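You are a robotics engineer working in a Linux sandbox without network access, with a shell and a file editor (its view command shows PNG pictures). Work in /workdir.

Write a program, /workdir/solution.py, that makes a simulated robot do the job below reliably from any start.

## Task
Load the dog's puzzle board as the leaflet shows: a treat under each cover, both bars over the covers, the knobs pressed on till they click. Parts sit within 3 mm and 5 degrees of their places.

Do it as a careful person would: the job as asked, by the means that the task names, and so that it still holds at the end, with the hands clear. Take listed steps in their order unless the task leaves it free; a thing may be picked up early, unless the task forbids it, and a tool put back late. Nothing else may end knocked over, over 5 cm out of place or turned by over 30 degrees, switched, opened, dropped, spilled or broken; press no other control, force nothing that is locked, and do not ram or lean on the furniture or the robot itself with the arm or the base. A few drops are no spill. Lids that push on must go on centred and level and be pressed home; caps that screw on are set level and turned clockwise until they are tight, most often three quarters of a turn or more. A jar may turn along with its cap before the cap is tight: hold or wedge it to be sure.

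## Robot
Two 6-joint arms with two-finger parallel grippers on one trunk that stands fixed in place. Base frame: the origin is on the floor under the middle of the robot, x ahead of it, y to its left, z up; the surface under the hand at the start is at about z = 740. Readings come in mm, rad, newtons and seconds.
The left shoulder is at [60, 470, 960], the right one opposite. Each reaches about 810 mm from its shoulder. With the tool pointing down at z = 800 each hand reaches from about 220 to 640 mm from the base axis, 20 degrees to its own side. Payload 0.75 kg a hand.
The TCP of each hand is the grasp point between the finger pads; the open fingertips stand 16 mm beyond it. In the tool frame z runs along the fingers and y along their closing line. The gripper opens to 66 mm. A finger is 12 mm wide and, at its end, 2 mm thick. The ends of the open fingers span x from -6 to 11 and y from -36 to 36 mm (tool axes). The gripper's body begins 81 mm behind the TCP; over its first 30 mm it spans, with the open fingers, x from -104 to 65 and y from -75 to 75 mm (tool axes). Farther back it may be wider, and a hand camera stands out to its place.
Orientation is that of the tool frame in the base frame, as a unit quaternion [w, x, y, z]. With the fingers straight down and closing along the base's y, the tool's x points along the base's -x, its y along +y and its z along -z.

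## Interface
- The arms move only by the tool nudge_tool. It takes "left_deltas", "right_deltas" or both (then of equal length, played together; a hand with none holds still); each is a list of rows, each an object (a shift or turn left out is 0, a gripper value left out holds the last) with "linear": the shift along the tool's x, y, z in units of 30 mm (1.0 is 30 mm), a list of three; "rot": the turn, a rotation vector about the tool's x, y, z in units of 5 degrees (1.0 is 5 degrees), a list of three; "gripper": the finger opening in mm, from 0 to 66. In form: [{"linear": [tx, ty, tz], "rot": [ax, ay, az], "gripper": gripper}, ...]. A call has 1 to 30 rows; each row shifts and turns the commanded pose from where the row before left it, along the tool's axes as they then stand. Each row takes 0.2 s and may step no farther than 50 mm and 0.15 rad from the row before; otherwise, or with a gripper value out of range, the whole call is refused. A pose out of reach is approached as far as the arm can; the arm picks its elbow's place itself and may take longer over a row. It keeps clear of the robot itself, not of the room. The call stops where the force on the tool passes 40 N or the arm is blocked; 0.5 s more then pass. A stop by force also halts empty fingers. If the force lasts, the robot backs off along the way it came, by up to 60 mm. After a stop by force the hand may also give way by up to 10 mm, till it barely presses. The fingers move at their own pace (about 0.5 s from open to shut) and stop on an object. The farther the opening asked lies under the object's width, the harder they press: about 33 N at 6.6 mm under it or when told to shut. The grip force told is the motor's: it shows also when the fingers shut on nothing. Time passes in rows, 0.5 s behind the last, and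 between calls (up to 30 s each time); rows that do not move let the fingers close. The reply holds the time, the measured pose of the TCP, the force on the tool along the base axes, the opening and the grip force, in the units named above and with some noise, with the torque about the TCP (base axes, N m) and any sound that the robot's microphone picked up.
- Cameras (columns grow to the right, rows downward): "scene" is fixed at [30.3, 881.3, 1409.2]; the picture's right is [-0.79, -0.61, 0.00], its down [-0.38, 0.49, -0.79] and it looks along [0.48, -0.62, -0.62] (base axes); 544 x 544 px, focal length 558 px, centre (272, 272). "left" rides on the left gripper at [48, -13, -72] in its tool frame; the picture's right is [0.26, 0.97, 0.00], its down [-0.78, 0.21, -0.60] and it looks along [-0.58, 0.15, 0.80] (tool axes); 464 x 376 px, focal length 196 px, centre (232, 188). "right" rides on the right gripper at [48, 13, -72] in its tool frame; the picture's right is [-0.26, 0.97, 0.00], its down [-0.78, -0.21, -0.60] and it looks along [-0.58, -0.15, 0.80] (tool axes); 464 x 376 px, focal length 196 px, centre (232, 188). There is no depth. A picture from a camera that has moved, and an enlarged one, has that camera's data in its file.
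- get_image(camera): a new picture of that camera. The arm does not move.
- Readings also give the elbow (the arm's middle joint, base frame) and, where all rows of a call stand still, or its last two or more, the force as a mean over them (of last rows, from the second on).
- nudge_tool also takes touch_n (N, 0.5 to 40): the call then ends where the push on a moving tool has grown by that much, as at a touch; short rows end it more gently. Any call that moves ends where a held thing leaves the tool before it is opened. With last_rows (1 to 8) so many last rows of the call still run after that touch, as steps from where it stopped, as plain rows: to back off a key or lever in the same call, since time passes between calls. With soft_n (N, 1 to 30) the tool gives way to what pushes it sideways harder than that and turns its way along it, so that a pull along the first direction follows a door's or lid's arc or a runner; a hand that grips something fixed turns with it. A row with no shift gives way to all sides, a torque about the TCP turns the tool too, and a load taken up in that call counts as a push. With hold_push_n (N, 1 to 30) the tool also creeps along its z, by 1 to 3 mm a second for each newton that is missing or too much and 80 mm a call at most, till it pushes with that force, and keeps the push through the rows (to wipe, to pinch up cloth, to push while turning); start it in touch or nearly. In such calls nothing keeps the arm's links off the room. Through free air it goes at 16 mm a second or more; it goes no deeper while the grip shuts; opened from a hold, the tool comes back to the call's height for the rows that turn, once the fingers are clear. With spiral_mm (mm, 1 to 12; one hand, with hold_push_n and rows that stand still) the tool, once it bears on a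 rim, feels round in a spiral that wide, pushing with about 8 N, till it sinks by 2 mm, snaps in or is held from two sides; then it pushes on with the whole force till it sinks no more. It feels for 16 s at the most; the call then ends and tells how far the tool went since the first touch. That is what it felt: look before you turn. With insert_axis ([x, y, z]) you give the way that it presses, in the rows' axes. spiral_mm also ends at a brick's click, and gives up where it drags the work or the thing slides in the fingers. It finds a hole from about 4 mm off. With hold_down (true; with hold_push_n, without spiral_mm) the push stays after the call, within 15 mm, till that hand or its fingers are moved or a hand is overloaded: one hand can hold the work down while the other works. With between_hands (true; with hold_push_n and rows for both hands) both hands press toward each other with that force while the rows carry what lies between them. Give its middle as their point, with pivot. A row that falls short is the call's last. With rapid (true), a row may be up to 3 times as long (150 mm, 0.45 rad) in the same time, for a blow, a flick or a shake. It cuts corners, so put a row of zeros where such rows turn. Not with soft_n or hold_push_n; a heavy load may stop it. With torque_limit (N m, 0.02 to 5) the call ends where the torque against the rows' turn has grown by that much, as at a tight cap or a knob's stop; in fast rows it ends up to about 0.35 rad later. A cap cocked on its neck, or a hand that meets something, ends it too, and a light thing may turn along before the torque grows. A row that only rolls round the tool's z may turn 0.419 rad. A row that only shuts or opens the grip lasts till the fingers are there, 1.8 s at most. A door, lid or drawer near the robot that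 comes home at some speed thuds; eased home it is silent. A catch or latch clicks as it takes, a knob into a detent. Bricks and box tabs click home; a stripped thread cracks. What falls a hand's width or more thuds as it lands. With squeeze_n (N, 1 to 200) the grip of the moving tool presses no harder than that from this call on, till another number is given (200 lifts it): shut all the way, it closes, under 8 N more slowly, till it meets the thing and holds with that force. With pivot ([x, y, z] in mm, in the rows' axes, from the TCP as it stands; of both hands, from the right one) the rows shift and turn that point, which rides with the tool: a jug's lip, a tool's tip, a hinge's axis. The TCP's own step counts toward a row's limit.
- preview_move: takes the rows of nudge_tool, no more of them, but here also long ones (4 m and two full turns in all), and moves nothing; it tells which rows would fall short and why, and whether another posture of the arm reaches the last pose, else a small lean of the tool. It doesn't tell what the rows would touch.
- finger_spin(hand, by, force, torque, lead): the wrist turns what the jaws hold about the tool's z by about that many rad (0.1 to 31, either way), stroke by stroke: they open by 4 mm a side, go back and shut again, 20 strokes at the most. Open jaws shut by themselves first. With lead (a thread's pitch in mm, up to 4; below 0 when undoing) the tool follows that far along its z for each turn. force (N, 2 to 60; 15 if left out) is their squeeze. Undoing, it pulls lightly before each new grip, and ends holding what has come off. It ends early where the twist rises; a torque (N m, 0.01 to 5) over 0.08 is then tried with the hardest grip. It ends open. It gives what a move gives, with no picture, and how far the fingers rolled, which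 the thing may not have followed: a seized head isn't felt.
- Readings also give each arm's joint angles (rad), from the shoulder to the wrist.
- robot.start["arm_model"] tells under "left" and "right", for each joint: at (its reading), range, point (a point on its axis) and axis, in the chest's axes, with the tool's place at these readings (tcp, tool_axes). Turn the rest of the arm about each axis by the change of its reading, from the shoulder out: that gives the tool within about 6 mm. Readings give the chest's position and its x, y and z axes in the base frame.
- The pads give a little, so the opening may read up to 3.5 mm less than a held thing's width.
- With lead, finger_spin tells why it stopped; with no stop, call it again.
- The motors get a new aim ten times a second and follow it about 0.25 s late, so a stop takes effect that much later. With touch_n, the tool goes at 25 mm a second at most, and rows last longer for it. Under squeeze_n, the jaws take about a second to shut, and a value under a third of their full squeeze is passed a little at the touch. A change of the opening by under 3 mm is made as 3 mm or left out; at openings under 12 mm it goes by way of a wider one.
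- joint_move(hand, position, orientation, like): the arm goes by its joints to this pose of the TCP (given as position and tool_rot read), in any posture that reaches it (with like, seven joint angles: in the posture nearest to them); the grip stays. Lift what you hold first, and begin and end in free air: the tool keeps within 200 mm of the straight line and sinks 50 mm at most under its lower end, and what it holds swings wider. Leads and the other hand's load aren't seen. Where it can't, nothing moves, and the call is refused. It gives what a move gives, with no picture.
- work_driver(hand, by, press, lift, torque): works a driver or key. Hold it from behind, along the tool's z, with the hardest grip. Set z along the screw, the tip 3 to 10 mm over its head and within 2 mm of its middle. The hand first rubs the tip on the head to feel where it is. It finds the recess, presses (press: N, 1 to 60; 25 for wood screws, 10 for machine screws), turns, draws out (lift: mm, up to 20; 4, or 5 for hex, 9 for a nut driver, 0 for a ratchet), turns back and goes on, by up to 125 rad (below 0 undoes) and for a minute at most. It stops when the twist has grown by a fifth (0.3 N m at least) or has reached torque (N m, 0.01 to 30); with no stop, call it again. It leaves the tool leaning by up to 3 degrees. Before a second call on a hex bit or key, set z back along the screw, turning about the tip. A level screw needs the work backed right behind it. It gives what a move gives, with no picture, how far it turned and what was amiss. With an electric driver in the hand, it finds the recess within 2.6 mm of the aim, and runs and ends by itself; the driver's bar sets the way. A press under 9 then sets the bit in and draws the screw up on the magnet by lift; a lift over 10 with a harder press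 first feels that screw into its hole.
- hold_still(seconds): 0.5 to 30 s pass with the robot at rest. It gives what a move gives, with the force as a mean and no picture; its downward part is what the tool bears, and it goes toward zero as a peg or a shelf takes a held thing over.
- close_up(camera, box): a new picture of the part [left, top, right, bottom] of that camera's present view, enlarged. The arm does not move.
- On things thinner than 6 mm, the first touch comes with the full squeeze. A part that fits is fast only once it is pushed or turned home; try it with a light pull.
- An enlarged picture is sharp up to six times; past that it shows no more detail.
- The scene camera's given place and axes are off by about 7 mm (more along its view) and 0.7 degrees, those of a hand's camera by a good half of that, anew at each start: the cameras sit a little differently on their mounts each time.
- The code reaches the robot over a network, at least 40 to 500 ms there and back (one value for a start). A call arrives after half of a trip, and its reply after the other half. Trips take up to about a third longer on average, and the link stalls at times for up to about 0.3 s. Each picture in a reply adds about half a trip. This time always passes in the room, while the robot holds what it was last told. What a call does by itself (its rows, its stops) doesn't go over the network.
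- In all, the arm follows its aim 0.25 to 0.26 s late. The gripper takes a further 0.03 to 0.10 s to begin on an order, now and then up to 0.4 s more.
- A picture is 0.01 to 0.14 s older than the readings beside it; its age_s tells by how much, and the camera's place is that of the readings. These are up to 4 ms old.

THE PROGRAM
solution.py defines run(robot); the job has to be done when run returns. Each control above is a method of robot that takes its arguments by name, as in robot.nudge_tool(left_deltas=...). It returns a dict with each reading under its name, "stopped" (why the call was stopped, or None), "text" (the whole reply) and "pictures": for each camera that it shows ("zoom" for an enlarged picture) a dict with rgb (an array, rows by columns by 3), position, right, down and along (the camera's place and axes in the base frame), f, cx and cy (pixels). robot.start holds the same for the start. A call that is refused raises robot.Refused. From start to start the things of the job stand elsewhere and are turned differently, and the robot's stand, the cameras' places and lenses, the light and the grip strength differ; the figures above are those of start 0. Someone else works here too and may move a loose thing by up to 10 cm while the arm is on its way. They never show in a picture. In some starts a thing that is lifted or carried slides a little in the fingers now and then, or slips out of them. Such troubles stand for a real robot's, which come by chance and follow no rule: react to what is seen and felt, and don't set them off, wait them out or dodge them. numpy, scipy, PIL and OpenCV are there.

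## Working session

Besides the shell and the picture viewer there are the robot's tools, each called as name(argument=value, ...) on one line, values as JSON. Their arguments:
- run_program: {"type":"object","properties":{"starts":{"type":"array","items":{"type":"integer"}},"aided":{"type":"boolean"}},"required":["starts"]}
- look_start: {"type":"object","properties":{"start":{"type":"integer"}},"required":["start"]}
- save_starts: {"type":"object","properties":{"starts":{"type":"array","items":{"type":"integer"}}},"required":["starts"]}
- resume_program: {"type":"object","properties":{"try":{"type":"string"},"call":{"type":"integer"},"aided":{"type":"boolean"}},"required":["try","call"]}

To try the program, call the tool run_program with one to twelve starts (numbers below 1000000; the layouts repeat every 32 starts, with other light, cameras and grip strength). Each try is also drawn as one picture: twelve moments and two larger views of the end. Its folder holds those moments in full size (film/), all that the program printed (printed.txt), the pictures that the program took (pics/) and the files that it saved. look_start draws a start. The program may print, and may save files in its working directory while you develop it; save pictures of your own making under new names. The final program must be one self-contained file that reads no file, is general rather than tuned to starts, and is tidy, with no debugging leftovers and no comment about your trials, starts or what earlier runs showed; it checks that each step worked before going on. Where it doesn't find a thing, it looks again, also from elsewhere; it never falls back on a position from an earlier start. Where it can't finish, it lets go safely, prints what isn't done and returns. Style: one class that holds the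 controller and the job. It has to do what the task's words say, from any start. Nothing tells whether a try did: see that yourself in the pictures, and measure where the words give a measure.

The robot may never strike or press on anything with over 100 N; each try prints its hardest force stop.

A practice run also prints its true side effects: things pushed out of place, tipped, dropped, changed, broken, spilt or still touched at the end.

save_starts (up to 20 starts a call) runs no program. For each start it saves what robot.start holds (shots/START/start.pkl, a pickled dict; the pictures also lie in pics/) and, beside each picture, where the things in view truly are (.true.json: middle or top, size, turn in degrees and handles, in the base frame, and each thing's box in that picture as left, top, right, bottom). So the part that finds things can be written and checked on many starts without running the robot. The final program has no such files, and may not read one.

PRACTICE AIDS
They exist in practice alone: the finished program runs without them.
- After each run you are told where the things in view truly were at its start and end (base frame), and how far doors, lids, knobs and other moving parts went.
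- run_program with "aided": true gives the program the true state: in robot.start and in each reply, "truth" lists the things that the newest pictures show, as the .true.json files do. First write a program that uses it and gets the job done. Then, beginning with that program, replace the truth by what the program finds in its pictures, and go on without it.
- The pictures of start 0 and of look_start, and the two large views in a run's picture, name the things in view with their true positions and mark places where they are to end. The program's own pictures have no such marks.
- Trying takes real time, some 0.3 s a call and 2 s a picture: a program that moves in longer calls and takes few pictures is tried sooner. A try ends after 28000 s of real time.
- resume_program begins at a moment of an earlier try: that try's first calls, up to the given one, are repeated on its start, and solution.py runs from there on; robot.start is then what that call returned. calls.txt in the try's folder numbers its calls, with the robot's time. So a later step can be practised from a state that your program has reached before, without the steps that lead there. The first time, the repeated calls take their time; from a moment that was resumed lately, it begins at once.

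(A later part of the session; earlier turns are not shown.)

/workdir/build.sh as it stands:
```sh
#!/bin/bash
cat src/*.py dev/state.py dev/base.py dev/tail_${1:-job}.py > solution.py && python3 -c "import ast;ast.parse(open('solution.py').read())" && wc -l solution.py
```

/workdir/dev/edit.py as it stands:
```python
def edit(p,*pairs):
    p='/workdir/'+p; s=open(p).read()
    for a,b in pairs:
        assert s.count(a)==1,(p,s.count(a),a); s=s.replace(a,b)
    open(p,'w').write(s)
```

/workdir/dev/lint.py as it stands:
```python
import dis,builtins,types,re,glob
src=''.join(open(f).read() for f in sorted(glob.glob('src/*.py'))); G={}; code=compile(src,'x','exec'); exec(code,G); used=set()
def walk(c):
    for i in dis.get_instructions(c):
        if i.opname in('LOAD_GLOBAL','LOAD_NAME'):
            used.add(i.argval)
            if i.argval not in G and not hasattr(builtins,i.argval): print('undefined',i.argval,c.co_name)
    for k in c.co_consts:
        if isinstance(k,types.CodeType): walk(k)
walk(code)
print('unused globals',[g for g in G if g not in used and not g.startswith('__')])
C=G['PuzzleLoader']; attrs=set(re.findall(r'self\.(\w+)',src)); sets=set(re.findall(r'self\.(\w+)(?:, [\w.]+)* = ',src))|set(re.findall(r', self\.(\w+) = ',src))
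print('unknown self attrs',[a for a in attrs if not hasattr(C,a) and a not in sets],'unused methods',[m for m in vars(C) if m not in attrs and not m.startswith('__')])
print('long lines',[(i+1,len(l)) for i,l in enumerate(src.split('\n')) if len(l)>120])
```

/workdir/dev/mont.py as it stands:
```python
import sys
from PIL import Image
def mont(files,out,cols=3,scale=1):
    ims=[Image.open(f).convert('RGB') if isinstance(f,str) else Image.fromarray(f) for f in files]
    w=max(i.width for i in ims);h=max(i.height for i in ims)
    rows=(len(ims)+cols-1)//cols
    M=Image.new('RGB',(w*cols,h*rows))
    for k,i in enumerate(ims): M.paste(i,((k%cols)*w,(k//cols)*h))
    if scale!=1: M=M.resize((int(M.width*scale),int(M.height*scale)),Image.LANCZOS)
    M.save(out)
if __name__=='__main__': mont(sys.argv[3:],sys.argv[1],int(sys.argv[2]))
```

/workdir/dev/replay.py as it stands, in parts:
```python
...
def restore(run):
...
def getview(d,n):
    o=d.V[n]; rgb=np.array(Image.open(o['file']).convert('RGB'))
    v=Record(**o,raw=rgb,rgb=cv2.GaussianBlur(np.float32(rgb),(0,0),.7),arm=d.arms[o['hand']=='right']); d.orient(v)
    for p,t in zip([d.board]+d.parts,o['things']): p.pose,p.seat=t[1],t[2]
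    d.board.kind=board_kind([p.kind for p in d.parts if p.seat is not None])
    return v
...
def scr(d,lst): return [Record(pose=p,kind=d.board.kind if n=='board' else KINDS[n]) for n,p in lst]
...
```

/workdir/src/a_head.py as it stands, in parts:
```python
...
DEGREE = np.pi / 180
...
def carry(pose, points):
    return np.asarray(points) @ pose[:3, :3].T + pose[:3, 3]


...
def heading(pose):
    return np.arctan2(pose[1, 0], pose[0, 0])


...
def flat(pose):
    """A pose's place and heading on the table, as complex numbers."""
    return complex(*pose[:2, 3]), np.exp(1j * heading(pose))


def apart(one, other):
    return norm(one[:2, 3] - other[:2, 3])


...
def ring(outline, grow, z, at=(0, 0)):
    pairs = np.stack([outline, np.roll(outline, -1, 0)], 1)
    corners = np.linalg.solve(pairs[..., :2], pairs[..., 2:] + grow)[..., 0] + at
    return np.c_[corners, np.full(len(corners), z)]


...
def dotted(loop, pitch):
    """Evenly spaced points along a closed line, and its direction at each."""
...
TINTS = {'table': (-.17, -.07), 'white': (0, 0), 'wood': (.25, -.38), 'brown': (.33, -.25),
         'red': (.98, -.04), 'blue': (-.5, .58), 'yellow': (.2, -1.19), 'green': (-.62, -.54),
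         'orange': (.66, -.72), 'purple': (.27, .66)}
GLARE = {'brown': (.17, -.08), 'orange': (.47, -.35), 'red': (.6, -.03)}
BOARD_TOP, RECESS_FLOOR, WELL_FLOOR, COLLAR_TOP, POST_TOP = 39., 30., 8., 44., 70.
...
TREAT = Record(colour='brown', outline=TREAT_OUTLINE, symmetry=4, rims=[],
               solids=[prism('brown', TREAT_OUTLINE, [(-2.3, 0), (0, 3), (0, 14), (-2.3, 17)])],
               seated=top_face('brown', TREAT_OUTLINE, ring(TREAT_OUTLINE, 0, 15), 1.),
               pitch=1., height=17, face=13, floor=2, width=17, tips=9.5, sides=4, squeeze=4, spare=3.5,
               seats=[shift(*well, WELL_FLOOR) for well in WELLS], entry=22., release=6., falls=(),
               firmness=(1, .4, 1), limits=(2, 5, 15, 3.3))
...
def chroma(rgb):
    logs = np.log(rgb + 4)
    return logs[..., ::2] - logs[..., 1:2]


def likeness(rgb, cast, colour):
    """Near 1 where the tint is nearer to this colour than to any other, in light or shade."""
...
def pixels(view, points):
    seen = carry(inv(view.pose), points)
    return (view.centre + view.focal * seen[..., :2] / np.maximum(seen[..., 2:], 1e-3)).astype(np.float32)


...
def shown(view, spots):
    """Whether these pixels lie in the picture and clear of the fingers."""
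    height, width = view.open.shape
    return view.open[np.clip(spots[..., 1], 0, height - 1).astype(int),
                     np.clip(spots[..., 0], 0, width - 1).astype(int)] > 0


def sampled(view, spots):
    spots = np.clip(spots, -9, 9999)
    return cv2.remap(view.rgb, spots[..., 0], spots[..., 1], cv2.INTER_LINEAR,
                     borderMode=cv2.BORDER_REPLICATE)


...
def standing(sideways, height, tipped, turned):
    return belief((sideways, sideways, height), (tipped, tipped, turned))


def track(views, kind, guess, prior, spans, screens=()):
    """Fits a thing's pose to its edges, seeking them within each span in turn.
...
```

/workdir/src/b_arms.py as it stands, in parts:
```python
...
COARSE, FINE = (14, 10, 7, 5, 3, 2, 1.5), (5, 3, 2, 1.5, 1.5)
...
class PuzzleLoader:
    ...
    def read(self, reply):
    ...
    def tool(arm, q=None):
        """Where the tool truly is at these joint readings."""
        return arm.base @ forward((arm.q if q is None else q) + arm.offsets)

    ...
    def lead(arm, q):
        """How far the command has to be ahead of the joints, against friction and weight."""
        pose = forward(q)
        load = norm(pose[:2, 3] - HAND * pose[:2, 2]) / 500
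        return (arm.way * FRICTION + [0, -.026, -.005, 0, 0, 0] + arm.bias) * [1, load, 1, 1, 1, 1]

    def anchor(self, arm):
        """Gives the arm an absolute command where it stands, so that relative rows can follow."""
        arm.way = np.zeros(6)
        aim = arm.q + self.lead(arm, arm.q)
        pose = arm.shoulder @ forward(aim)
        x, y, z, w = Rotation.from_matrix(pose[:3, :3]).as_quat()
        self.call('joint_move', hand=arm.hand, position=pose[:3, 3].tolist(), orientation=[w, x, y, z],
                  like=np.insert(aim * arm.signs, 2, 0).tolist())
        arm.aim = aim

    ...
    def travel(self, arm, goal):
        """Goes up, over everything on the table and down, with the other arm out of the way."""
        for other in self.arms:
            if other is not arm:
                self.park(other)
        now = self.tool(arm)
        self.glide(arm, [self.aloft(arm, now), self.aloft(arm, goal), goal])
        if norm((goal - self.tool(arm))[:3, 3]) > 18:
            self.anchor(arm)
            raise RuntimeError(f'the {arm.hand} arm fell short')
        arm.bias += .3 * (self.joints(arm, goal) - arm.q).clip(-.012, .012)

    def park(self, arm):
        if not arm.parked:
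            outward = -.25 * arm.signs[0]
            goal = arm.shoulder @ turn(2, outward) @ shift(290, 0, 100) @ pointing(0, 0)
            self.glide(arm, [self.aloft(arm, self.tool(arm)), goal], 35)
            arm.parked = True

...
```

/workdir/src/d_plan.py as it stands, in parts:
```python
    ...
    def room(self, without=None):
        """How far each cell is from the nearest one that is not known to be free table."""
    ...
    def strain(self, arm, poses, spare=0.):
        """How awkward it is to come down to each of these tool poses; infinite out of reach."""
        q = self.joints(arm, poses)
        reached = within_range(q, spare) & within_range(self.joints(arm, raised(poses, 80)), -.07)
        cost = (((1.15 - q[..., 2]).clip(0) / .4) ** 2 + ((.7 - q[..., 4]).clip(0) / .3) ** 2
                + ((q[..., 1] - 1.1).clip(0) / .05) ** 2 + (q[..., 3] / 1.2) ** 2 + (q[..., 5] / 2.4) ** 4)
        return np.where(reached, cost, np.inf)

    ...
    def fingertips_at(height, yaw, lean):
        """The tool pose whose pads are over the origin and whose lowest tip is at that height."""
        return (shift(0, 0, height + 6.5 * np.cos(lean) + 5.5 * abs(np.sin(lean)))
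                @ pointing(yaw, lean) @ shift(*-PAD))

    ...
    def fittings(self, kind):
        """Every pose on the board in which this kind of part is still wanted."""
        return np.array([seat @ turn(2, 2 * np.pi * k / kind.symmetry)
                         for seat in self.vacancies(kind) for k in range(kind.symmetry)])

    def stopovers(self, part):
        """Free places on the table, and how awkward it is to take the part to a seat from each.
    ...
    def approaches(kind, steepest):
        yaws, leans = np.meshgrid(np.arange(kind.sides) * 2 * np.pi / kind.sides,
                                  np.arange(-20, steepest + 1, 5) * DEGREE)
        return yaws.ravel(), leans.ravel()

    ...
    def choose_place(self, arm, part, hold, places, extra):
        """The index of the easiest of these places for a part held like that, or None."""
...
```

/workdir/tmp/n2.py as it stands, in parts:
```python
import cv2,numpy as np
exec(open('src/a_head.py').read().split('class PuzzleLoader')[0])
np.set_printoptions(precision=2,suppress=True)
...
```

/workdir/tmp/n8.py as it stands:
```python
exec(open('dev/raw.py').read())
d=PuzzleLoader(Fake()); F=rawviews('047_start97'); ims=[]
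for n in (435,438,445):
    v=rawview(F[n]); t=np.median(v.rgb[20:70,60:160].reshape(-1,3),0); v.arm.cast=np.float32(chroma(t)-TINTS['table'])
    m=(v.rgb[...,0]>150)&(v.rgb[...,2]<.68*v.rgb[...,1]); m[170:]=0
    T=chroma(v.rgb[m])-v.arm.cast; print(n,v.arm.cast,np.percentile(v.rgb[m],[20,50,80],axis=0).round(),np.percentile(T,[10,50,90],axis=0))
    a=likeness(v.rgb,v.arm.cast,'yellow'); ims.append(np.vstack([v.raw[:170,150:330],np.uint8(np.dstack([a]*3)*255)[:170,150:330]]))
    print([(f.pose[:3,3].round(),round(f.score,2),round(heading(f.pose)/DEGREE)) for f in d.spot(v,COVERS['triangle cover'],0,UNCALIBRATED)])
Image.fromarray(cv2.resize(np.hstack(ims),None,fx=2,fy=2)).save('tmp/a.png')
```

View /workdir/tmp/a.png

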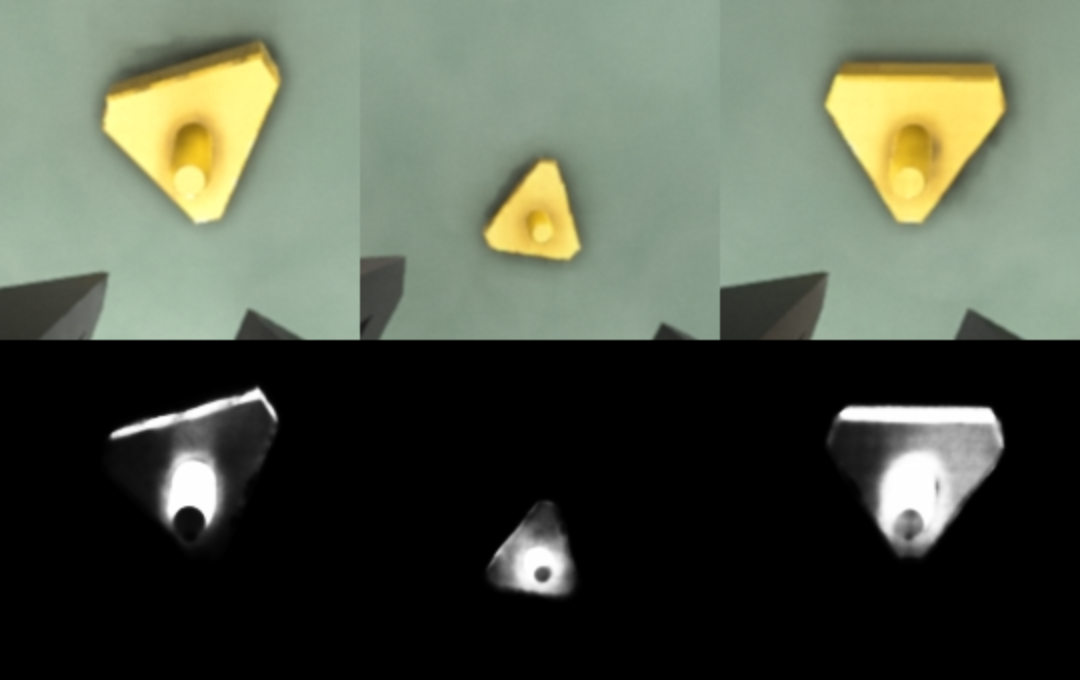

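```bash
cd /workdir && cat > tmp/n9.py <<'EOF'
exec(open('dev/replay.py').read())
import collections
cv2.setNumThreads(1)
R=collections.defaultdict(list)
for run in sorted(glob.glob('runs/02[6-9]_*')+glob.glob('runs/03*')+glob.glob('runs/04[0-6]_*')):
    try: d,L=restore(run[5:])
    except Exception: continue
    P=[d.board]+d.parts
    for n,o in d.V.items():
        for f in o['fits']:
            name=P[f[0]].name
            if 'cover' not in name or o['gap']<20: continue
            try: v=getview(d,n)
            except Exception: continue
            kind=P[f[0]].kind; pts=dotted(ring(kind.outline,-6,13),4)[0]; u=pixels(v,carry(f[2],pts)); u=u[shown(v,u)]
            if len(u)<10: continue
            c=sampled(v,u[None])[0]; R[name].append(np.r_[np.median(likeness(c,v.arm.cast,kind.colour)),np.median(chroma(c)-v.arm.cast,0),np.median(c,0)])
for k,A in R.items():
    A=np.array(A); A=A[norm(A[:,1:3]-TINTS['table'],axis=1)>.1]; o=np.argsort(norm(A[:,1:3],axis=1)); print(k,len(A),'median',np.median(A,0)[1:3]); print(A[o[:4]])
EOF
timeout 550 python3 tmp/n9.py
```

```text
pentagon cover 104 median [0.23 0.56]
[[  1.     0.16   0.44 134.73 110.54 167.03]
 [  1.     0.16   0.45 142.27 115.84 177.06]
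 [  1.     0.16   0.47 109.9   94.69 154.01]
 [  1.     0.16   0.47 126.48 106.13 163.14]]
hexagon cover 104 median [-0.52 -0.45]
[[  0.96  -0.41  -0.33 101.   138.59  98.02]
 [  0.96  -0.41  -0.34 102.12 143.85  98.26]
 [  0.99  -0.42  -0.36 122.14 189.33 130.88]
 [  1.    -0.44  -0.38  72.88 112.58  70.83]]
oval cover 109 median [ 0.57 -0.57]
[[  0.99   0.49  -0.45 254.11 148.17  86.89]
 [  0.79   0.47  -0.49 214.38 127.01  73.06]
 [  0.94   0.51  -0.45 224.94 129.74  76.92]
 [  0.98   0.52  -0.44 198.59 119.34  74.51]]
round cover 164 median [ 0.88 -0.02]
[[  1.     0.71   0.   213.45  97.05  97.52]
 [  1.     0.72   0.   185.64  85.78  84.81]
 [  1.     0.72   0.   180.53  85.31  84.34]
 [  1.     0.73   0.   192.71  92.42  93.24]]
triangle cover 114 median [ 0.17 -0.98]
[[  0.59   0.11  -0.7  228.85 202.64  96.56]
 [  0.62   0.16  -0.72 191.78 163.75  76.24]
 [  0.67   0.16  -0.72 204.35 176.06  81.93]
 [  0.78   0.12  -0.73 240.43 207.16  91.37]]
square cover 119 median [-0.37  0.51]
[[  1.    -0.36   0.37  37.85  59.75  95.16]
 [  1.    -0.3    0.45  76.41 103.07 158.27]
 [  1.    -0.3    0.45  79.7  102.25 166.22]
 [  1.    -0.3    0.45  86.64 112.39 179.69]]
```

```bash
cd /workdir && python3 - <<'EOF'
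exec(open('dev/edit.py').read())
edit('src/a_head.py',("""GLARE = {'brown': (.17, -.08), 'orange': (.47, -.35), 'red': (.6, -.03)}""",
"""GLARE = {'brown': (.17, -.08), 'red': (.6, -.03), 'blue': (-.3, .45), 'yellow': (.04, -.65),
         'green': (-.44, -.37), 'orange': (.47, -.35)}"""))
edit('src/b_arms.py',("""        arm.way = np.zeros(6)
        aim = arm.q + self.lead(arm, arm.q)
        pose = arm.shoulder""","""        arm.way, arm.bias = np.zeros(6), np.zeros(6)
        aim = arm.q + self.lead(arm, arm.q)
        pose = arm.shoulder"""),
("""                self.park(other)
        now = self.tool(arm)
""","""                self.park(other)
        if abs(arm.bias).max() > .012:  # the sum of many relative rows drifts
            self.anchor(arm)
        now = self.tool(arm)
"""),
('''"""How far the command has to be ahead of the joints, against friction and weight."""''','''"""How far the command has to be ahead of the joints, against friction, weight and drift."""'''))
EOF
cat > tmp/n4.py <<'EOF'
exec(open('dev/replay.py').read())
import collections
cv2.setNumThreads(1)
new=likeness
G={}; exec(open('old/src_046/a_head.py').read().split('class PuzzleLoader')[0],G); old=G['likeness']
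R=collections.defaultdict(list)
for run in sorted(glob.glob('runs/03[1-8]_*')+glob.glob('runs/04[56]_*')):
    try: d,L=restore(run[5:])
    except Exception: continue
    P=[d.board]+d.parts; row=[]
    for n,o in d.V.items():
        for f in o['fits']:
            name=P[f[0]].name; kind=P[f[0]].kind
            if name.split()[0] in ('triangle','hexagon','square'):
                v=getview(d,n); s=[]; z=f[2][2,3]-d.table; seated=v.gap>60 and 25<z<35
                for likeness in (old,new):
                    t=track([v],kind.seated if seated else kind,f[2],standing(10,1.3,1,10),FINE,scr(d,f[4])); s.append(t)
                tag='S' if seated else 'T' if z<10 else 'H'
                R[name,tag].append((s[0].score,s[1].score,apart(s[0].pose,s[1].pose),abs(heading(inv(s[0].pose)@s[1].pose))/DEGREE))
                if abs(s[0].score-s[1].score)>.07: row.append(f'{name[:3]} {n}{tag} {s[0].score:.2f}>{s[1].score:.2f} d{apart(s[0].pose,s[1].pose):.1f}')
    if row: print(run[5:],'|'.join(row))
for k,A in sorted(R.items()):
    A=np.array(A); print(k,len(A),np.percentile(A[:,:2],[2,10,50],axis=0).T.ravel(),'moved',np.percentile(A[:,2:],[50,98],axis=0).T.ravel())
EOF
timeout 550 python3 tmp/n4.py & python3 tmp/n8.py | grep array; wait
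```

```text
[(array([468., 267., 741.]), np.float64(0.99), 20)]
[(array([469., 265., 747.]), np.float64(0.99), 20)]
[(array([478., 267., 745.]), np.float64(0.99), 20)]
031_start37 tri 443H 0.93>1.00 d0.5
031_start39 squ 401H 0.88>1.00 d3.5|hex 424T 0.92>1.00 d0.3|tri 554H 0.80>0.91 d0.2|tri 571H 0.84>0.94 d0.1
031_start41 tri 510T 0.85>1.00 d1.0
031_start42 squ 274H 0.77>0.95 d0.8|squ 276H 0.83>0.71 d1.8|hex 303H 0.81>0.96 d0.4
032_start16 hex 341H 0.71>0.86 d0.3
032_start17 squ 344H 0.84>0.98 d2.2
032_start18 tri 423H 0.92>1.00 d0.5|hex 472T 0.98>0.89 d0.5|hex 486H 0.88>0.96 d0.2
032_start19 hex 278T 0.85>0.95 d0.2|squ 325H 0.92>1.00 d0.2
032_start20 squ 353H 0.93>0.85 d1.3|tri 518H 0.86>0.95 d0.1
034_start3 squ 364H 0.80>0.88 d0.4
038_start43 hex 336H 0.75>0.97 d0.5|tri 412T 0.87>1.00 d1.7|tri 420H 0.73>0.99 d2.2
038_start44 squ 374H 0.76>0.96 d0.4
038_start45 tri 286H 0.87>0.96 d0.1|hex 305T 0.85>0.99 d0.2
038_start46 tri 416T 0.87>1.00 d2.9|tri 418T 0.75>1.00 d1.0
038_start47 tri 280H 0.84>0.99 d0.4|tri 284H 0.90>1.00 d0.1|squ 311H 0.77>1.00 d0.0|squ 313H 0.81>0.96 d2.4|hex 416T 0.84>1.00 d0.5
038_start52 hex 393H 0.86>0.97 d0.1
045_start28 hex 404H 0.72>0.83 d0.4|squ 437H 0.85>0.95 d2.8
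045_start29 tri 419H 0.90>0.99 d0.2|hex 485H 0.88>0.96 d0.1
046_start60 tri 331H 0.80>1.00 d0.3|squ 388H 0.80>0.99 d0.7|squ 390H 0.76>0.92 d1.1
046_start76 tri 368H 0.89>1.00 d0.3
046_start77 hex 427H 0.85>0.99 d0.2|hex 429H 0.89>0.98 d0.2|hex 431H 0.80>0.90 d0.4
('hexagon cover', 'H') 73 [0.73 0.85 0.99 0.85 0.95 1.  ] moved [0.1  0.42 0.07 0.4 ]
('hexagon cover', 'S') 24 [0.94 0.96 1.   0.93 0.96 1.  ] moved [0.07 0.27 0.13 0.28]
('hexagon cover', 'T') 50 [0.85 0.95 0.99 0.94 0.97 0.99] moved [0.31 0.61 0.11 0.54]
('square cover', 'H') 77 [0.76 0.82 0.98 0.74 0.86 1.  ] moved [0.24 2.59 0.09 1.13]
('square cover', 'S') 24 [1. 1. 1. 1. 1. 1.] moved [0.16 0.32 0.07 0.32]
('square cover', 'T') 50 [0.   0.97 1.   0.   0.99 1.  ] moved [0.2  0.36 0.03 0.17]
('triangle cover', 'H') 89 [0.7  0.79 0.95 0.74 0.83 0.99] moved [0.14 0.87 0.1  0.55]
('triangle cover', 'S') 23 [0.94 0.96 1.   0.93 0.97 1.  ] moved [0.06 0.27 0.08 0.24]
('triangle cover', 'T') 46 [0.84 0.9  0.99 0.92 0.99 1.  ] moved [0.72 1.89 0.13 0.49]
```

```bash
cd /workdir && python3 - <<'EOF'
exec(open('dev/edit.py').read())
edit('src/a_head.py',("""GLARE = {'brown': (.17, -.08), 'red': (.6, -.03), 'blue': (-.3, .45), 'yellow': (.04, -.65),
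         'green': (-.44, -.37), 'orange': (.47, -.35)}""",
"""GLARE = {'brown': (.17, -.08), 'red': (.6, -.03), 'yellow': (.04, -.65), 'green': (-.44, -.37),
         'orange': (.47, -.35)}"""))
EOF
python3 dev/lint.py; (for r in 046_start60 046_start76 038_start46; do timeout 150 python3 tmp/m6.py $r; done) & (for r in 046_start61 046_start77 038_start47; do timeout 150 python3 tmp/m6.py $r; done); wait; ./build.sh job
```

```text
unused globals ['PuzzleLoader']
unknown self attrs [] unused methods ['work']
long lines []
046_start61 survey only new [] only old [] leads [array([ 421., -503.,  741.])]
046_start61 4 checked
046_start60 4 checked
046_start77 3 checked
046_start76 2 checked
038_start47 2 checked
038_start46 2 checked
1721 solution.py
```

run_program(starts=[99,97])

```text
start 99: the program ran to its end; ended at 1316 s after 710 calls; force stops 1, the hardest at 40 N; side effects: none; picture: runs/048_start99/film.png
truly, at the start (base frame, mm): puzzle board middle [540.0, 58.0, 775.0], turned -90.0 degrees; dog treat middle [482.0, -292.0, 752.0], turned -96.0 degrees; dog treat middle [472.0, -339.0, 752.0], turned -115.0 degrees; dog treat middle [529.0, -303.0, 752.0], turned -99.0 degrees; dog treat middle [519.0, -350.0, 752.0], turned -88.0 degrees; dog treat middle [576.0, -314.0, 752.0], turned -108.0 degrees; dog treat middle [565.0, -360.0, 752.0], turned -93.0 degrees; round cover middle [593.0, 299.0, 759.0], turned -101.0 degrees; square cover middle [447.0, 362.0, 759.0], turned -115.0 degrees; triangle cover middle [543.0, 429.0, 759.0], turned 20.0 degrees; hexagon cover middle [653.0, 452.0, 759.0], turned -150.0 degrees; oval cover middle [490.0, 562.0, 759.0], turned 169.0 degrees; pentagon cover middle [341.0,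 467.0, 759.0], turned 153.0 degrees; lock bar middle [503.0, -139.0, 747.0], turned 175.0 degrees; lock bar middle [555.0, -200.0, 747.0], turned 180.0 degrees; lock knob middle [752.0, 377.0, 753.0], turned 79.0 degrees
truly, at the end (base frame, mm): puzzle board middle [367.0, 12.0, 775.0], turned -2.0 degrees; dog treat middle [411.0, -37.0, 757.0], turned -3.0 degrees; dog treat middle [473.0, -426.0, 748.0], turned 179.0 degrees; dog treat middle [324.0, 61.0, 757.0], turned -3.0 degrees; dog treat middle [259.0, -29.0, 757.0], turned -1.0 degrees; dog treat middle [334.0, -34.0, 757.0], turned -2.0 degrees; round cover middle [593.0, 299.0, 759.0], turned -101.0 degrees; square cover middle [447.0, 362.0, 759.0], turned -115.0 degrees; triangle cover middle [543.0, 429.0, 759.0], turned 20.0 degrees; hexagon cover middle [653.0, 452.0, 759.0], turned -150.0 degrees; oval cover middle [490.0, 562.0, 759.0], turned 169.0 degrees; pentagon cover middle [341.0, 467.0, 759.0], turned 153.0 degrees; lock bar middle [503.0, -139.0, 747.0], turned 175.0 degrees; lock bar middle [555.0, -200.0, 747.0], turned 180.0 degrees; lock knob middle [752.0, 377.0, 753.0], turned 79.0 degrees; lock knob middle [682.0, 322.0, 753.0], turned -65.0 degrees
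Setback: the left arm was stopped: stopped in row 29 (left hand): the force on the tool passed its limit at 40 N (the readings are from after the stop); the commanded pose is now the measured one.
Not fitted: treat, round cover, square cover, triangle cover, pentagon cover, oval cover, hexagon cover, bar, bar, knob, knob.
cpu 156 t 1315.5 fitted 5

start 97: the program ran to its end; ended at 1485 s after 647 calls; force stops 0; side effects: none; picture: runs/048_start97/film.png
truly, at the start (base frame, mm): puzzle board middle [465.0, 49.0, 775.0], turned -27.0 degrees; dog treat middle [412.0, -367.0, 752.0], turned -84.0 degrees; dog treat middle [411.0, -415.0, 752.0], turned -103.0 degrees; dog treat middle [460.0, -368.0, 752.0], turned -87.0 degrees; dog treat middle [459.0, -416.0, 752.0], turned -76.0 degrees; dog treat middle [508.0, -369.0, 752.0], turned -96.0 degrees; dog treat middle [507.0, -417.0, 752.0], turned -81.0 degrees; round cover middle [614.0, 312.0, 759.0], turned -66.0 degrees; square cover middle [751.0, 341.0, 759.0], turned -109.0 degrees; triangle cover middle [480.0, 269.0, 759.0], turned -99.0 degrees; hexagon cover middle [278.0, 362.0, 759.0], turned -116.0 degrees; oval cover middle [505.0, 489.0, 759.0], turned -9.0 degrees; pentagon cover middle [537.0, 391.0, 759.0], turned 86.0 degrees; lock bar middle [478.0, -154.0, 747.0], turned -7.0 degrees; lock bar middle [546.0, -244.0, 747.0], turned 4.0 degrees; lock knob middle [710.0, 416.0, 753.0], turned 1.0 degrees
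truly, at the end (base frame, mm): puzzle board middle [352.0, 14.0, 775.0], turned -1.0 degrees; round cover middle [245.0, -31.0, 789.0], turned -105.0 degrees; square cover middle [321.0, -32.0, 789.0], turned -91.0 degrees; triangle cover middle [402.0, -36.0, 789.0], turned -121.0 degrees; hexagon cover middle [459.0, 59.0, 789.0], turned 119.0 degrees; oval cover middle [383.0, 60.0, 789.0], turned 0.0 degrees; pentagon cover middle [304.0, 61.0, 789.0], turned 71.0 degrees; lock bar middle [348.0, 62.0, 790.0], turned 180.0 degrees; lock bar middle [356.0, -34.0, 790.0], turned -1.0 degrees; lock knob middle [467.0, -34.0, 811.0], turned -46.0 degrees; lock knob middle [237.0, 62.0, 811.0], turned -176.0 degrees; treat tray middle [460.0, -392.0, 746.0], turned -91.0 degrees
The puzzle board is loaded.
cpu 78 t 1484.4 fitted 16
```

```bash
cd /workdir; head -20 runs/048_start99/log.txt | cut -c1-150 > /dev/null; grep -E "^(treat|bar|knob|board)|SETBACK|DRAG|SLID|FOUND|FORGOT|SETDOWN|SEARCH|CENTRE|APPROACH|RESULT" runs/048_start99/log.txt | cut -c1-190 | head -90; grep -c joint_move runs/048_start9*/calls.txt; grep -B14 -A3 "was stopped" runs/048_start99/log.txt | cut -c1-200
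```

```text
board (array([533.6,  54.8, 740.7]), np.float64(-90.2))
treat (array([ 475.8, -298.2,  742.7]), np.float64(3.7))
treat (array([ 522.8, -308.6,  742.8]), np.float64(-3.0))
treat (array([ 558.2, -362.0,  742.4]), np.float64(-2.1))
treat (array([ 511.2, -350.9,  742.6]), np.float64(0.6))
treat (array([ 569.1, -314.8,  742.4]), np.float64(-22.0))
treat (array([ 464.5, -340.1,  742.6]), np.float64(-23.4))
bar (array([ 547.3, -203.3,  741.7]), np.float64(-179.8))
bar (array([ 495.4, -141.3,  742.2]), np.float64(174.3))
knob (array([744.5, 375.3, 740.8]), np.float64(3.1))
knob (array([674.5, 318.2, 740.7]), np.float64(2.9))
DRAG board [533.6  54.8 740.7] -90 398 (array([-29.3, -45.2]), array([-75.2, -43.2]), array([496.2, 112.0]), -95)
[61] APPROACH board left at [533.6  54.8 740.7] -90 tilt 0 lean 8 gap 0 t 137.2
DRAG board [490.4 105.9 740.6] -94 362 (array([-45.5,  47.0]), array([  55.2, -158.2]), array([356.6,  57.0]), -81)
[77] APPROACH board left at [490.4 105.9 740.6] -94 tilt 0 lean 7 gap 0 t 195.9
DRAG board [366.0  69.2 740.9] -81 119 (array([ 48.4, -45.1]), array([ 17.1, -45.1]), array([341.8,  52.9]), -83)
[93] APPROACH board left at [366.0  69.2 740.9] -81 tilt 0 lean 0 gap 0 t 226.2
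DRAG board [353.7  58.3 741.3] -83 90 (array([105.6,  45.8]), array([-159.0,  202.8]), array([468.7, 151.1]), -35)
[109] APPROACH board left at [353.7  58.3 741.3] -83 tilt 0 lean 15 gap 0 t 251.5
DRAG board [389.0  91.7 740.9] -64 203 (array([31.9, 46.7]), array([-81.5,  71.2]), array([412.1, 166.3]), -51)
[129] APPROACH board left at [389.0  91.7 740.9] -64 tilt 0 lean 2 gap 0 t 290.5
DRAG board [403.1 157.8 741.3] -53 425 (array([-103.5,  -45.7]), array([ 163.9, -213.0]), array([345.8,  13.5]), -3)
[144] APPROACH board left at [403.1 157.8 741.3] -53 tilt 0 lean 0 gap 0 t 318.7
[155] SETBACK the left arm was stopped: stopped in row 29 (left hand): the force on the tool passed its limit at 40 N (the readings are from after the stop); the commanded pose is now the me
DRAG board [394.4 104.1 740.9] -36 320 (array([-103.7,  -47.0]), array([  65.5, -176.2]), array([345.3,   5.7]), -2)
[158] APPROACH board left at [394.4 104.1 740.9] -36 tilt 0 lean 0 gap 0 t 344.3
[174] APPROACH treat right at [ 511.2 -350.9  742.6] 1 tilt 0 lean 0 gap 39 t 376.7
   RESULT treat [ 1.8  0.6  0.3 -0.0  0.1  1.2] 0.91
[206] APPROACH treat right at [ 558.2 -362.0  742.4] -2 tilt 0 lean 0 gap 39 t 427.9
   RESULT treat [-1.2  1.0  0.2  0.0  0.0 -0.5] 1.00
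[234] APPROACH treat right at [ 475.8 -298.2  742.7] 4 tilt 0 lean 5 gap 39 t 469.9
   RESULT treat [-1.3  1.0  0.1 -0.0  0.0 -2.0] 0.84
[262] APPROACH treat right at [ 522.8 -308.6  742.8] -3 tilt 0 lean 10 gap 39 t 513.1
   RESULT treat [ 1.1 -1.6 -0.1  0.0  0.0 -3.2] 0.88
[294] APPROACH treat right at [ 569.1 -314.8  742.4] -22 tilt 0 lean 20 gap 39 t 568.0
   RESULT treat [-0.3 -0.3  0.4  0.1  0.0  0.7] 0.98
[323] APPROACH treat right at [ 464.5 -340.1  742.6] -23 tilt 0 lean 0 gap 39 t 615.0
[334] SETDOWN treat
[340] SEARCH treat [ 464.2 -437.7  739.2] 0
   FOUND treat (array([ 464.3, -437.8,  742.5]), -1, 0)
[347] APPROACH treat right at [ 464.3 -437.8  742.5] -1 tilt 0 lean 5 gap 39 t 656.4
[358] SETDOWN treat
[364] SEARCH treat [ 504.1 -444.8  739.4] 0
   FOUND treat (array([ 504.4, -445.6,  742.0]), 54, 0)
[371] APPROACH treat right at [ 504.4 -445.6  742.0] 54 tilt 0 lean 0 gap 39 t 699.9
[382] SETDOWN treat
[388] SEARCH treat [ 474.0 -442.4  740.0] 0
   FOUND treat (array([ 474.2, -442.4,  742.0]), -10, 0)
[395] APPROACH treat right at [ 474.2 -442.4  742.0] -10 tilt 0 lean 0 gap 39 t 744.0
[406] SETDOWN treat
[412] SEARCH treat [ 473.1 -449.6  739.9] 0
   FOUND treat (array([ 473.1, -449.5,  741.8]), 23, 0)
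[419] APPROACH treat right at [ 473.1 -449.5  741.8] 23 tilt 0 lean 5 gap 39 t 786.8
[431] SETDOWN treat
[437] SEARCH treat [ 490.5 -470.5  739.4] 0
   FOUND treat (array([ 489.4, -471.5,  742.1]), -15, 0)
[444] APPROACH treat right at [ 489.4 -471.5  742.1] -15 tilt 0 lean 5 gap 39 t 834.6
[456] SETDOWN treat
[462] SEARCH treat [ 478.1 -474.1  740.1] 0
   FOUND treat (array([ 478.1, -475.2,  742.2]), 60, 0)
[469] APPROACH treat right at [ 478.1 -475.2  742.2] 60 tilt 0 lean 5 gap 39 t 879.7
[481] SETDOWN treat
[487] SEARCH treat [ 475.4 -442.0  739.4] 0
   FOUND treat (array([ 475.3, -442.3,  741.8]), 34, 0)
[494] APPROACH treat right at [ 475.3 -442.3  741.8] 34 tilt 0 lean 5 gap 39 t 925.5
[505] SETDOWN treat
[511] SEARCH treat [ 529.4 -467.1  739.8] 0
   FOUND treat (array([ 529.1, -467.9,  742.3]), -18, 0)
[518] APPROACH treat right at [ 529.1 -467.9  742.3] -18 tilt 0 lean 10 gap 39 t 969.5
[531] SETDOWN treat
[537] SEARCH treat [ 510.9 -456.8  739.5] 0
   FOUND treat (array([ 510.8, -457.2,  742.2]), 29, 0)
[544] APPROACH treat right at [ 510.8 -457.2  742.2] 29 tilt 0 lean 10 gap 39 t 1016.5
[556] SETDOWN treat
[562] SEARCH treat [ 465.0 -457.3  739.5] 0
   FOUND treat (array([ 464.7, -458.0,  742.0]), 67, 0)
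[569] APPROACH treat right at [ 464.7 -458.0  742.0] 67 tilt 0 lean 0 gap 39 t 1060.0
[581] SETDOWN treat
[587] SEARCH treat [ 455.4 -457.5  739.3] 0
   FOUND treat (array([ 455.2, -458.3,  742.4]), 63, 0)
[594] APPROACH treat right at [ 455.2 -458.3  742.4] 63 tilt 0 lean 10 gap 39 t 1106.9
[605] SETDOWN treat
[611] SEARCH treat [ 478.6 -436.0  738.8] 0
   FOUND treat (array([ 478.6, -436.5,  742.1]), 26, 0)
[618] APPROACH treat right at [ 478.6 -436.5  742.1] 26 tilt 0 lean 10 gap 39 t 1147.5
[630] SETDOWN treat
[636] SEARCH treat [ 479.4 -432.3  739.6] 0
   FOUND treat (array([ 478.8, -432.2,  742.1]), 13, 0)
[643] APPROACH treat right at [ 478.8 -432.2  742.1] 13 tilt 0 lean 5 gap 39 t 1191.1
[654] SETDOWN treat
runs/048_start97/calls.txt:10
runs/048_start99/calls.txt:4
   [144] refit board True score 0.98 share 1.80 n1 moved [  1.0 -12.4   0.5   0.1  -0.0  -1.5] z 0.5
DRAG board [403.1 157.8 741.3] -53 425 (array([-103.5,  -45.7]), array([ 163.9, -213.0]), array([345.8,  13.5]), -3)
[144] APPROACH board left at [403.1 157.8 741.3] -53 tilt 0 lean 0 gap 0 t 318.7
      [145] glide left to [304.0 212.5 856.7] miss [ 0.5  2.7 -1.2] q [-0.8  0.2  2.0  0.0  0.9  0.1]
      [146] grip 0 -> 0.0 25.2 moved [-0.8  0.2  0.7]
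   [147] refit board True score 0.95 share 0.56 n1 moved [ 0.3 -0.1  0.1 -0.1 -0.0 -0.1] z 0.1
      [148] glide left to [304.3 212.3 811.4] miss [ 0.1  0.3 -0.7] q [-0.8  0.3  2.1  0.0  0.7  0.1]
   [149] refit board True score 0.93 share 0.39 n1 moved [ 0.0 -0.1 -0.3 -0.1 -0.1 -0.0] z -0.3
      [150] trim [ 0.3  0.2 -4.3  0.0 -0.2 -0.0] -> [-0.4  0.2  0.6 -0.0 -0.2 -0.0] F [-0.0 -1.0  2.0]
      [151] trim [-0.4  0.2 -9.8 -0.0 -0.2 -0.0] -> [ 0.2 -0.3 -1.3 -0.3 -0.5 -0.0] F [ 0.0 -2.0  2.0]
      [152] trim [  0.2  -0.3 -10.4  -0.3  -0.5  -0.0] -> [ 0.8 -1.1  0.8 -0.7 -0.8 -0.1] F [-1.0 -0.0  1.0]
      [153] trim [ 0.8 -1.1 -9.6 -0.7 -0.8 -0.1] -> [-0.3 -0.4 -0.4 -0.7 -0.5  0.4] F [0.0 2.0 3.0]
   arrived [-0.1  0.5 -0.3 -0.2  0.9  0.4]
   [154] TEXT stopped in row 29 (left hand): the force on the tool passed its limit at 40 N (the readings are from after the stop) | 
[155] SETBACK the left arm was stopped: stopped in row 29 (left hand): the force on the tool passed its limit at 40 N (the readings are from after the stop); the commanded pose is now the measured one
      [156] glide left to [306.5   4.6 986.2] miss [ 0.2 -1.0  0.1] q [-1.1  0.6  0.9  0.0  1.6 -0.8]
      [157] grip 66 -> 66.0 0.1 moved [-0.5 -0.1  0.2]
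   [158] refit board False score 0.09 share 0.16 n2 moved [-0.5 -5.8 -0.3 -0.1  0.2  3.6] z -0.3
```

```bash
cd /workdir && cat > tmp/n10.py <<'EOF'
exec(open('dev/replay.py').read())
import time
d,L=restore('048_start99'); P=[d.board]+d.parts
for at in (323,347,444):
    n,S=[(n,pickle.loads(S)) for n,S in L['marks'] if n==at][-1]
    for p,t in zip(P,S['things']): vars(p).update(t)
    d.bare=np.unpackbits(S['bare'])[:d.bare.size].reshape(d.bare.shape).copy()
    part=[p for p in d.parts[:6] if not p.done][0]; seats=d.board.pose@d.fittings(TREAT)
    print(n,d.board.pose[:3,3],'seat',seats[0][:3,3],'reach',abs(flat(seats[0])[0]-d.shoulders))
    g=d.fingertips_at(TREAT.tips,*d.approaches(TREAT,30))
    for arm in d.arms: print('  ',arm.hand,'leans ok',sorted({round(l/DEGREE) for l,x in zip(d.approaches(TREAT,30)[1],g) if d.choose_place(arm,part,inv(x),seats,0) is not None}))
    for rep in range(3):
        places,costs=d.stopovers(part); room=d.room(part)
        st=np.min([d.strain(d.arms[1],places@x) for x in g],0); tot=costs+2*st; o=np.argsort(tot)
        print('   best',[(places[k][:2,3].round().tolist(),round(costs[k],1),round(st[k],1)) for k in o[:2]],' <40:',[(places[k][:2,3].round().tolist(),round(costs[k],1),round(st[k],1)) for k in o if costs[k]<40][:3])
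EOF
python3 tmp/n10.py
```

```text
323 [361.36  10.65 740.7 ] seat [468.87  53.04 748.45] reach [583.98 663.89]
   left leans ok [-20, -15, -10, -5, 0, 5, 10, 15, 20, 25, 30]
   right leans ok [25]
   best [([480.0, -448.0], np.float64(1.2), np.float64(0.0)), ([477.0, -455.0], np.float64(1.3), np.float64(0.0))]  <40: [([480.0, -448.0], np.float64(1.2), np.float64(0.0)), ([477.0, -455.0], np.float64(1.3), np.float64(0.0)), ([499.0, -460.0], np.float64(1.3), np.float64(0.0))]
   best [([484.0, -458.0], np.float64(1.3), np.float64(0.0)), ([461.0, -453.0], np.float64(1.4), np.float64(0.0))]  <40: [([484.0, -458.0], np.float64(1.3), np.float64(0.0)), ([461.0, -453.0], np.float64(1.4), np.float64(0.0)), ([495.0, -468.0], np.float64(1.4), np.float64(0.0))]
   best [([492.0, -448.0], np.float64(1.3), np.float64(0.0)), ([479.0, -434.0], np.float64(1.4), np.float64(0.0))]  <40: [([492.0, -448.0], np.float64(1.3), np.float64(0.0)), ([479.0, -434.0], np.float64(1.4), np.float64(0.0)), ([495.0, -444.0], np.float64(1.4), np.float64(0.0))]
347 [361.36  10.65 740.7 ] seat [468.87  53.04 748.45] reach [583.98 663.89]
   left leans ok [-20, -15, -10, -5, 0, 5, 10, 15, 20, 25, 30]
   right leans ok [25]
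   best [([487.0, -454.0], np.float64(1.2), np.float64(0.0)), ([454.0, -423.0], np.float64(1.9), np.float64(0.0))]  <40: [([487.0, -454.0], np.float64(1.2), np.float64(0.0)), ([454.0, -423.0], np.float64(1.9), np.float64(0.0)), ([274.0, -146.0], np.float64(1.9), np.float64(0.0))]
   best [([464.0, -442.0], np.float64(1.4), np.float64(0.0)), ([510.0, -447.0], np.float64(1.7), np.float64(0.0))]  <40: [([464.0, -442.0], np.float64(1.4), np.float64(0.0)), ([510.0, -447.0], np.float64(1.7), np.float64(0.0)), ([510.0, -476.0], np.float64(1.7), np.float64(0.0))]
   best [([463.0, -425.0], np.float64(1.7), np.float64(0.0)), ([454.0, -429.0], np.float64(1.7), np.float64(0.0))]  <40: [([463.0, -425.0], np.float64(1.7), np.float64(0.0)), ([454.0, -429.0], np.float64(1.7), np.float64(0.0)), ([521.0, -455.0], np.float64(1.8), np.float64(0.0))]
444 [361.36  10.65 740.7 ] seat [468.87  53.04 748.45] reach [583.98 663.89]
   left leans ok [-20, -15, -10, -5, 0, 5, 10, 15, 20, 25, 30]
   right leans ok [25]
   best [([467.0, -452.0], np.float64(1.4), np.float64(0.0)), ([497.0, -442.0], np.float64(1.4), np.float64(0.0))]  <40: [([467.0, -452.0], np.float64(1.4), np.float64(0.0)), ([497.0, -442.0], np.float64(1.4), np.float64(0.0)), ([497.0, -441.0], np.float64(1.5), np.float64(0.0))]
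   best [([480.0, -441.0], np.float64(1.3), np.float64(0.0)), ([465.0, -456.0], np.float64(1.4), np.float64(0.0))]  <40: [([480.0, -441.0], np.float64(1.3), np.float64(0.0)), ([465.0, -456.0], np.float64(1.4), np.float64(0.0)), ([483.0, -470.0], np.float64(1.4), np.float64(0.0))]
   best [([476.0, -443.0], np.float64(1.2), np.float64(0.0)), ([490.0, -459.0], np.float64(1.4), np.float64(0.0))]  <40: [([476.0, -443.0], np.float64(1.2), np.float64(0.0)), ([490.0, -459.0], np.float64(1.4), np.float64(0.0)), ([457.0, -430.0], np.float64(1.5), np.float64(0.0))]
```

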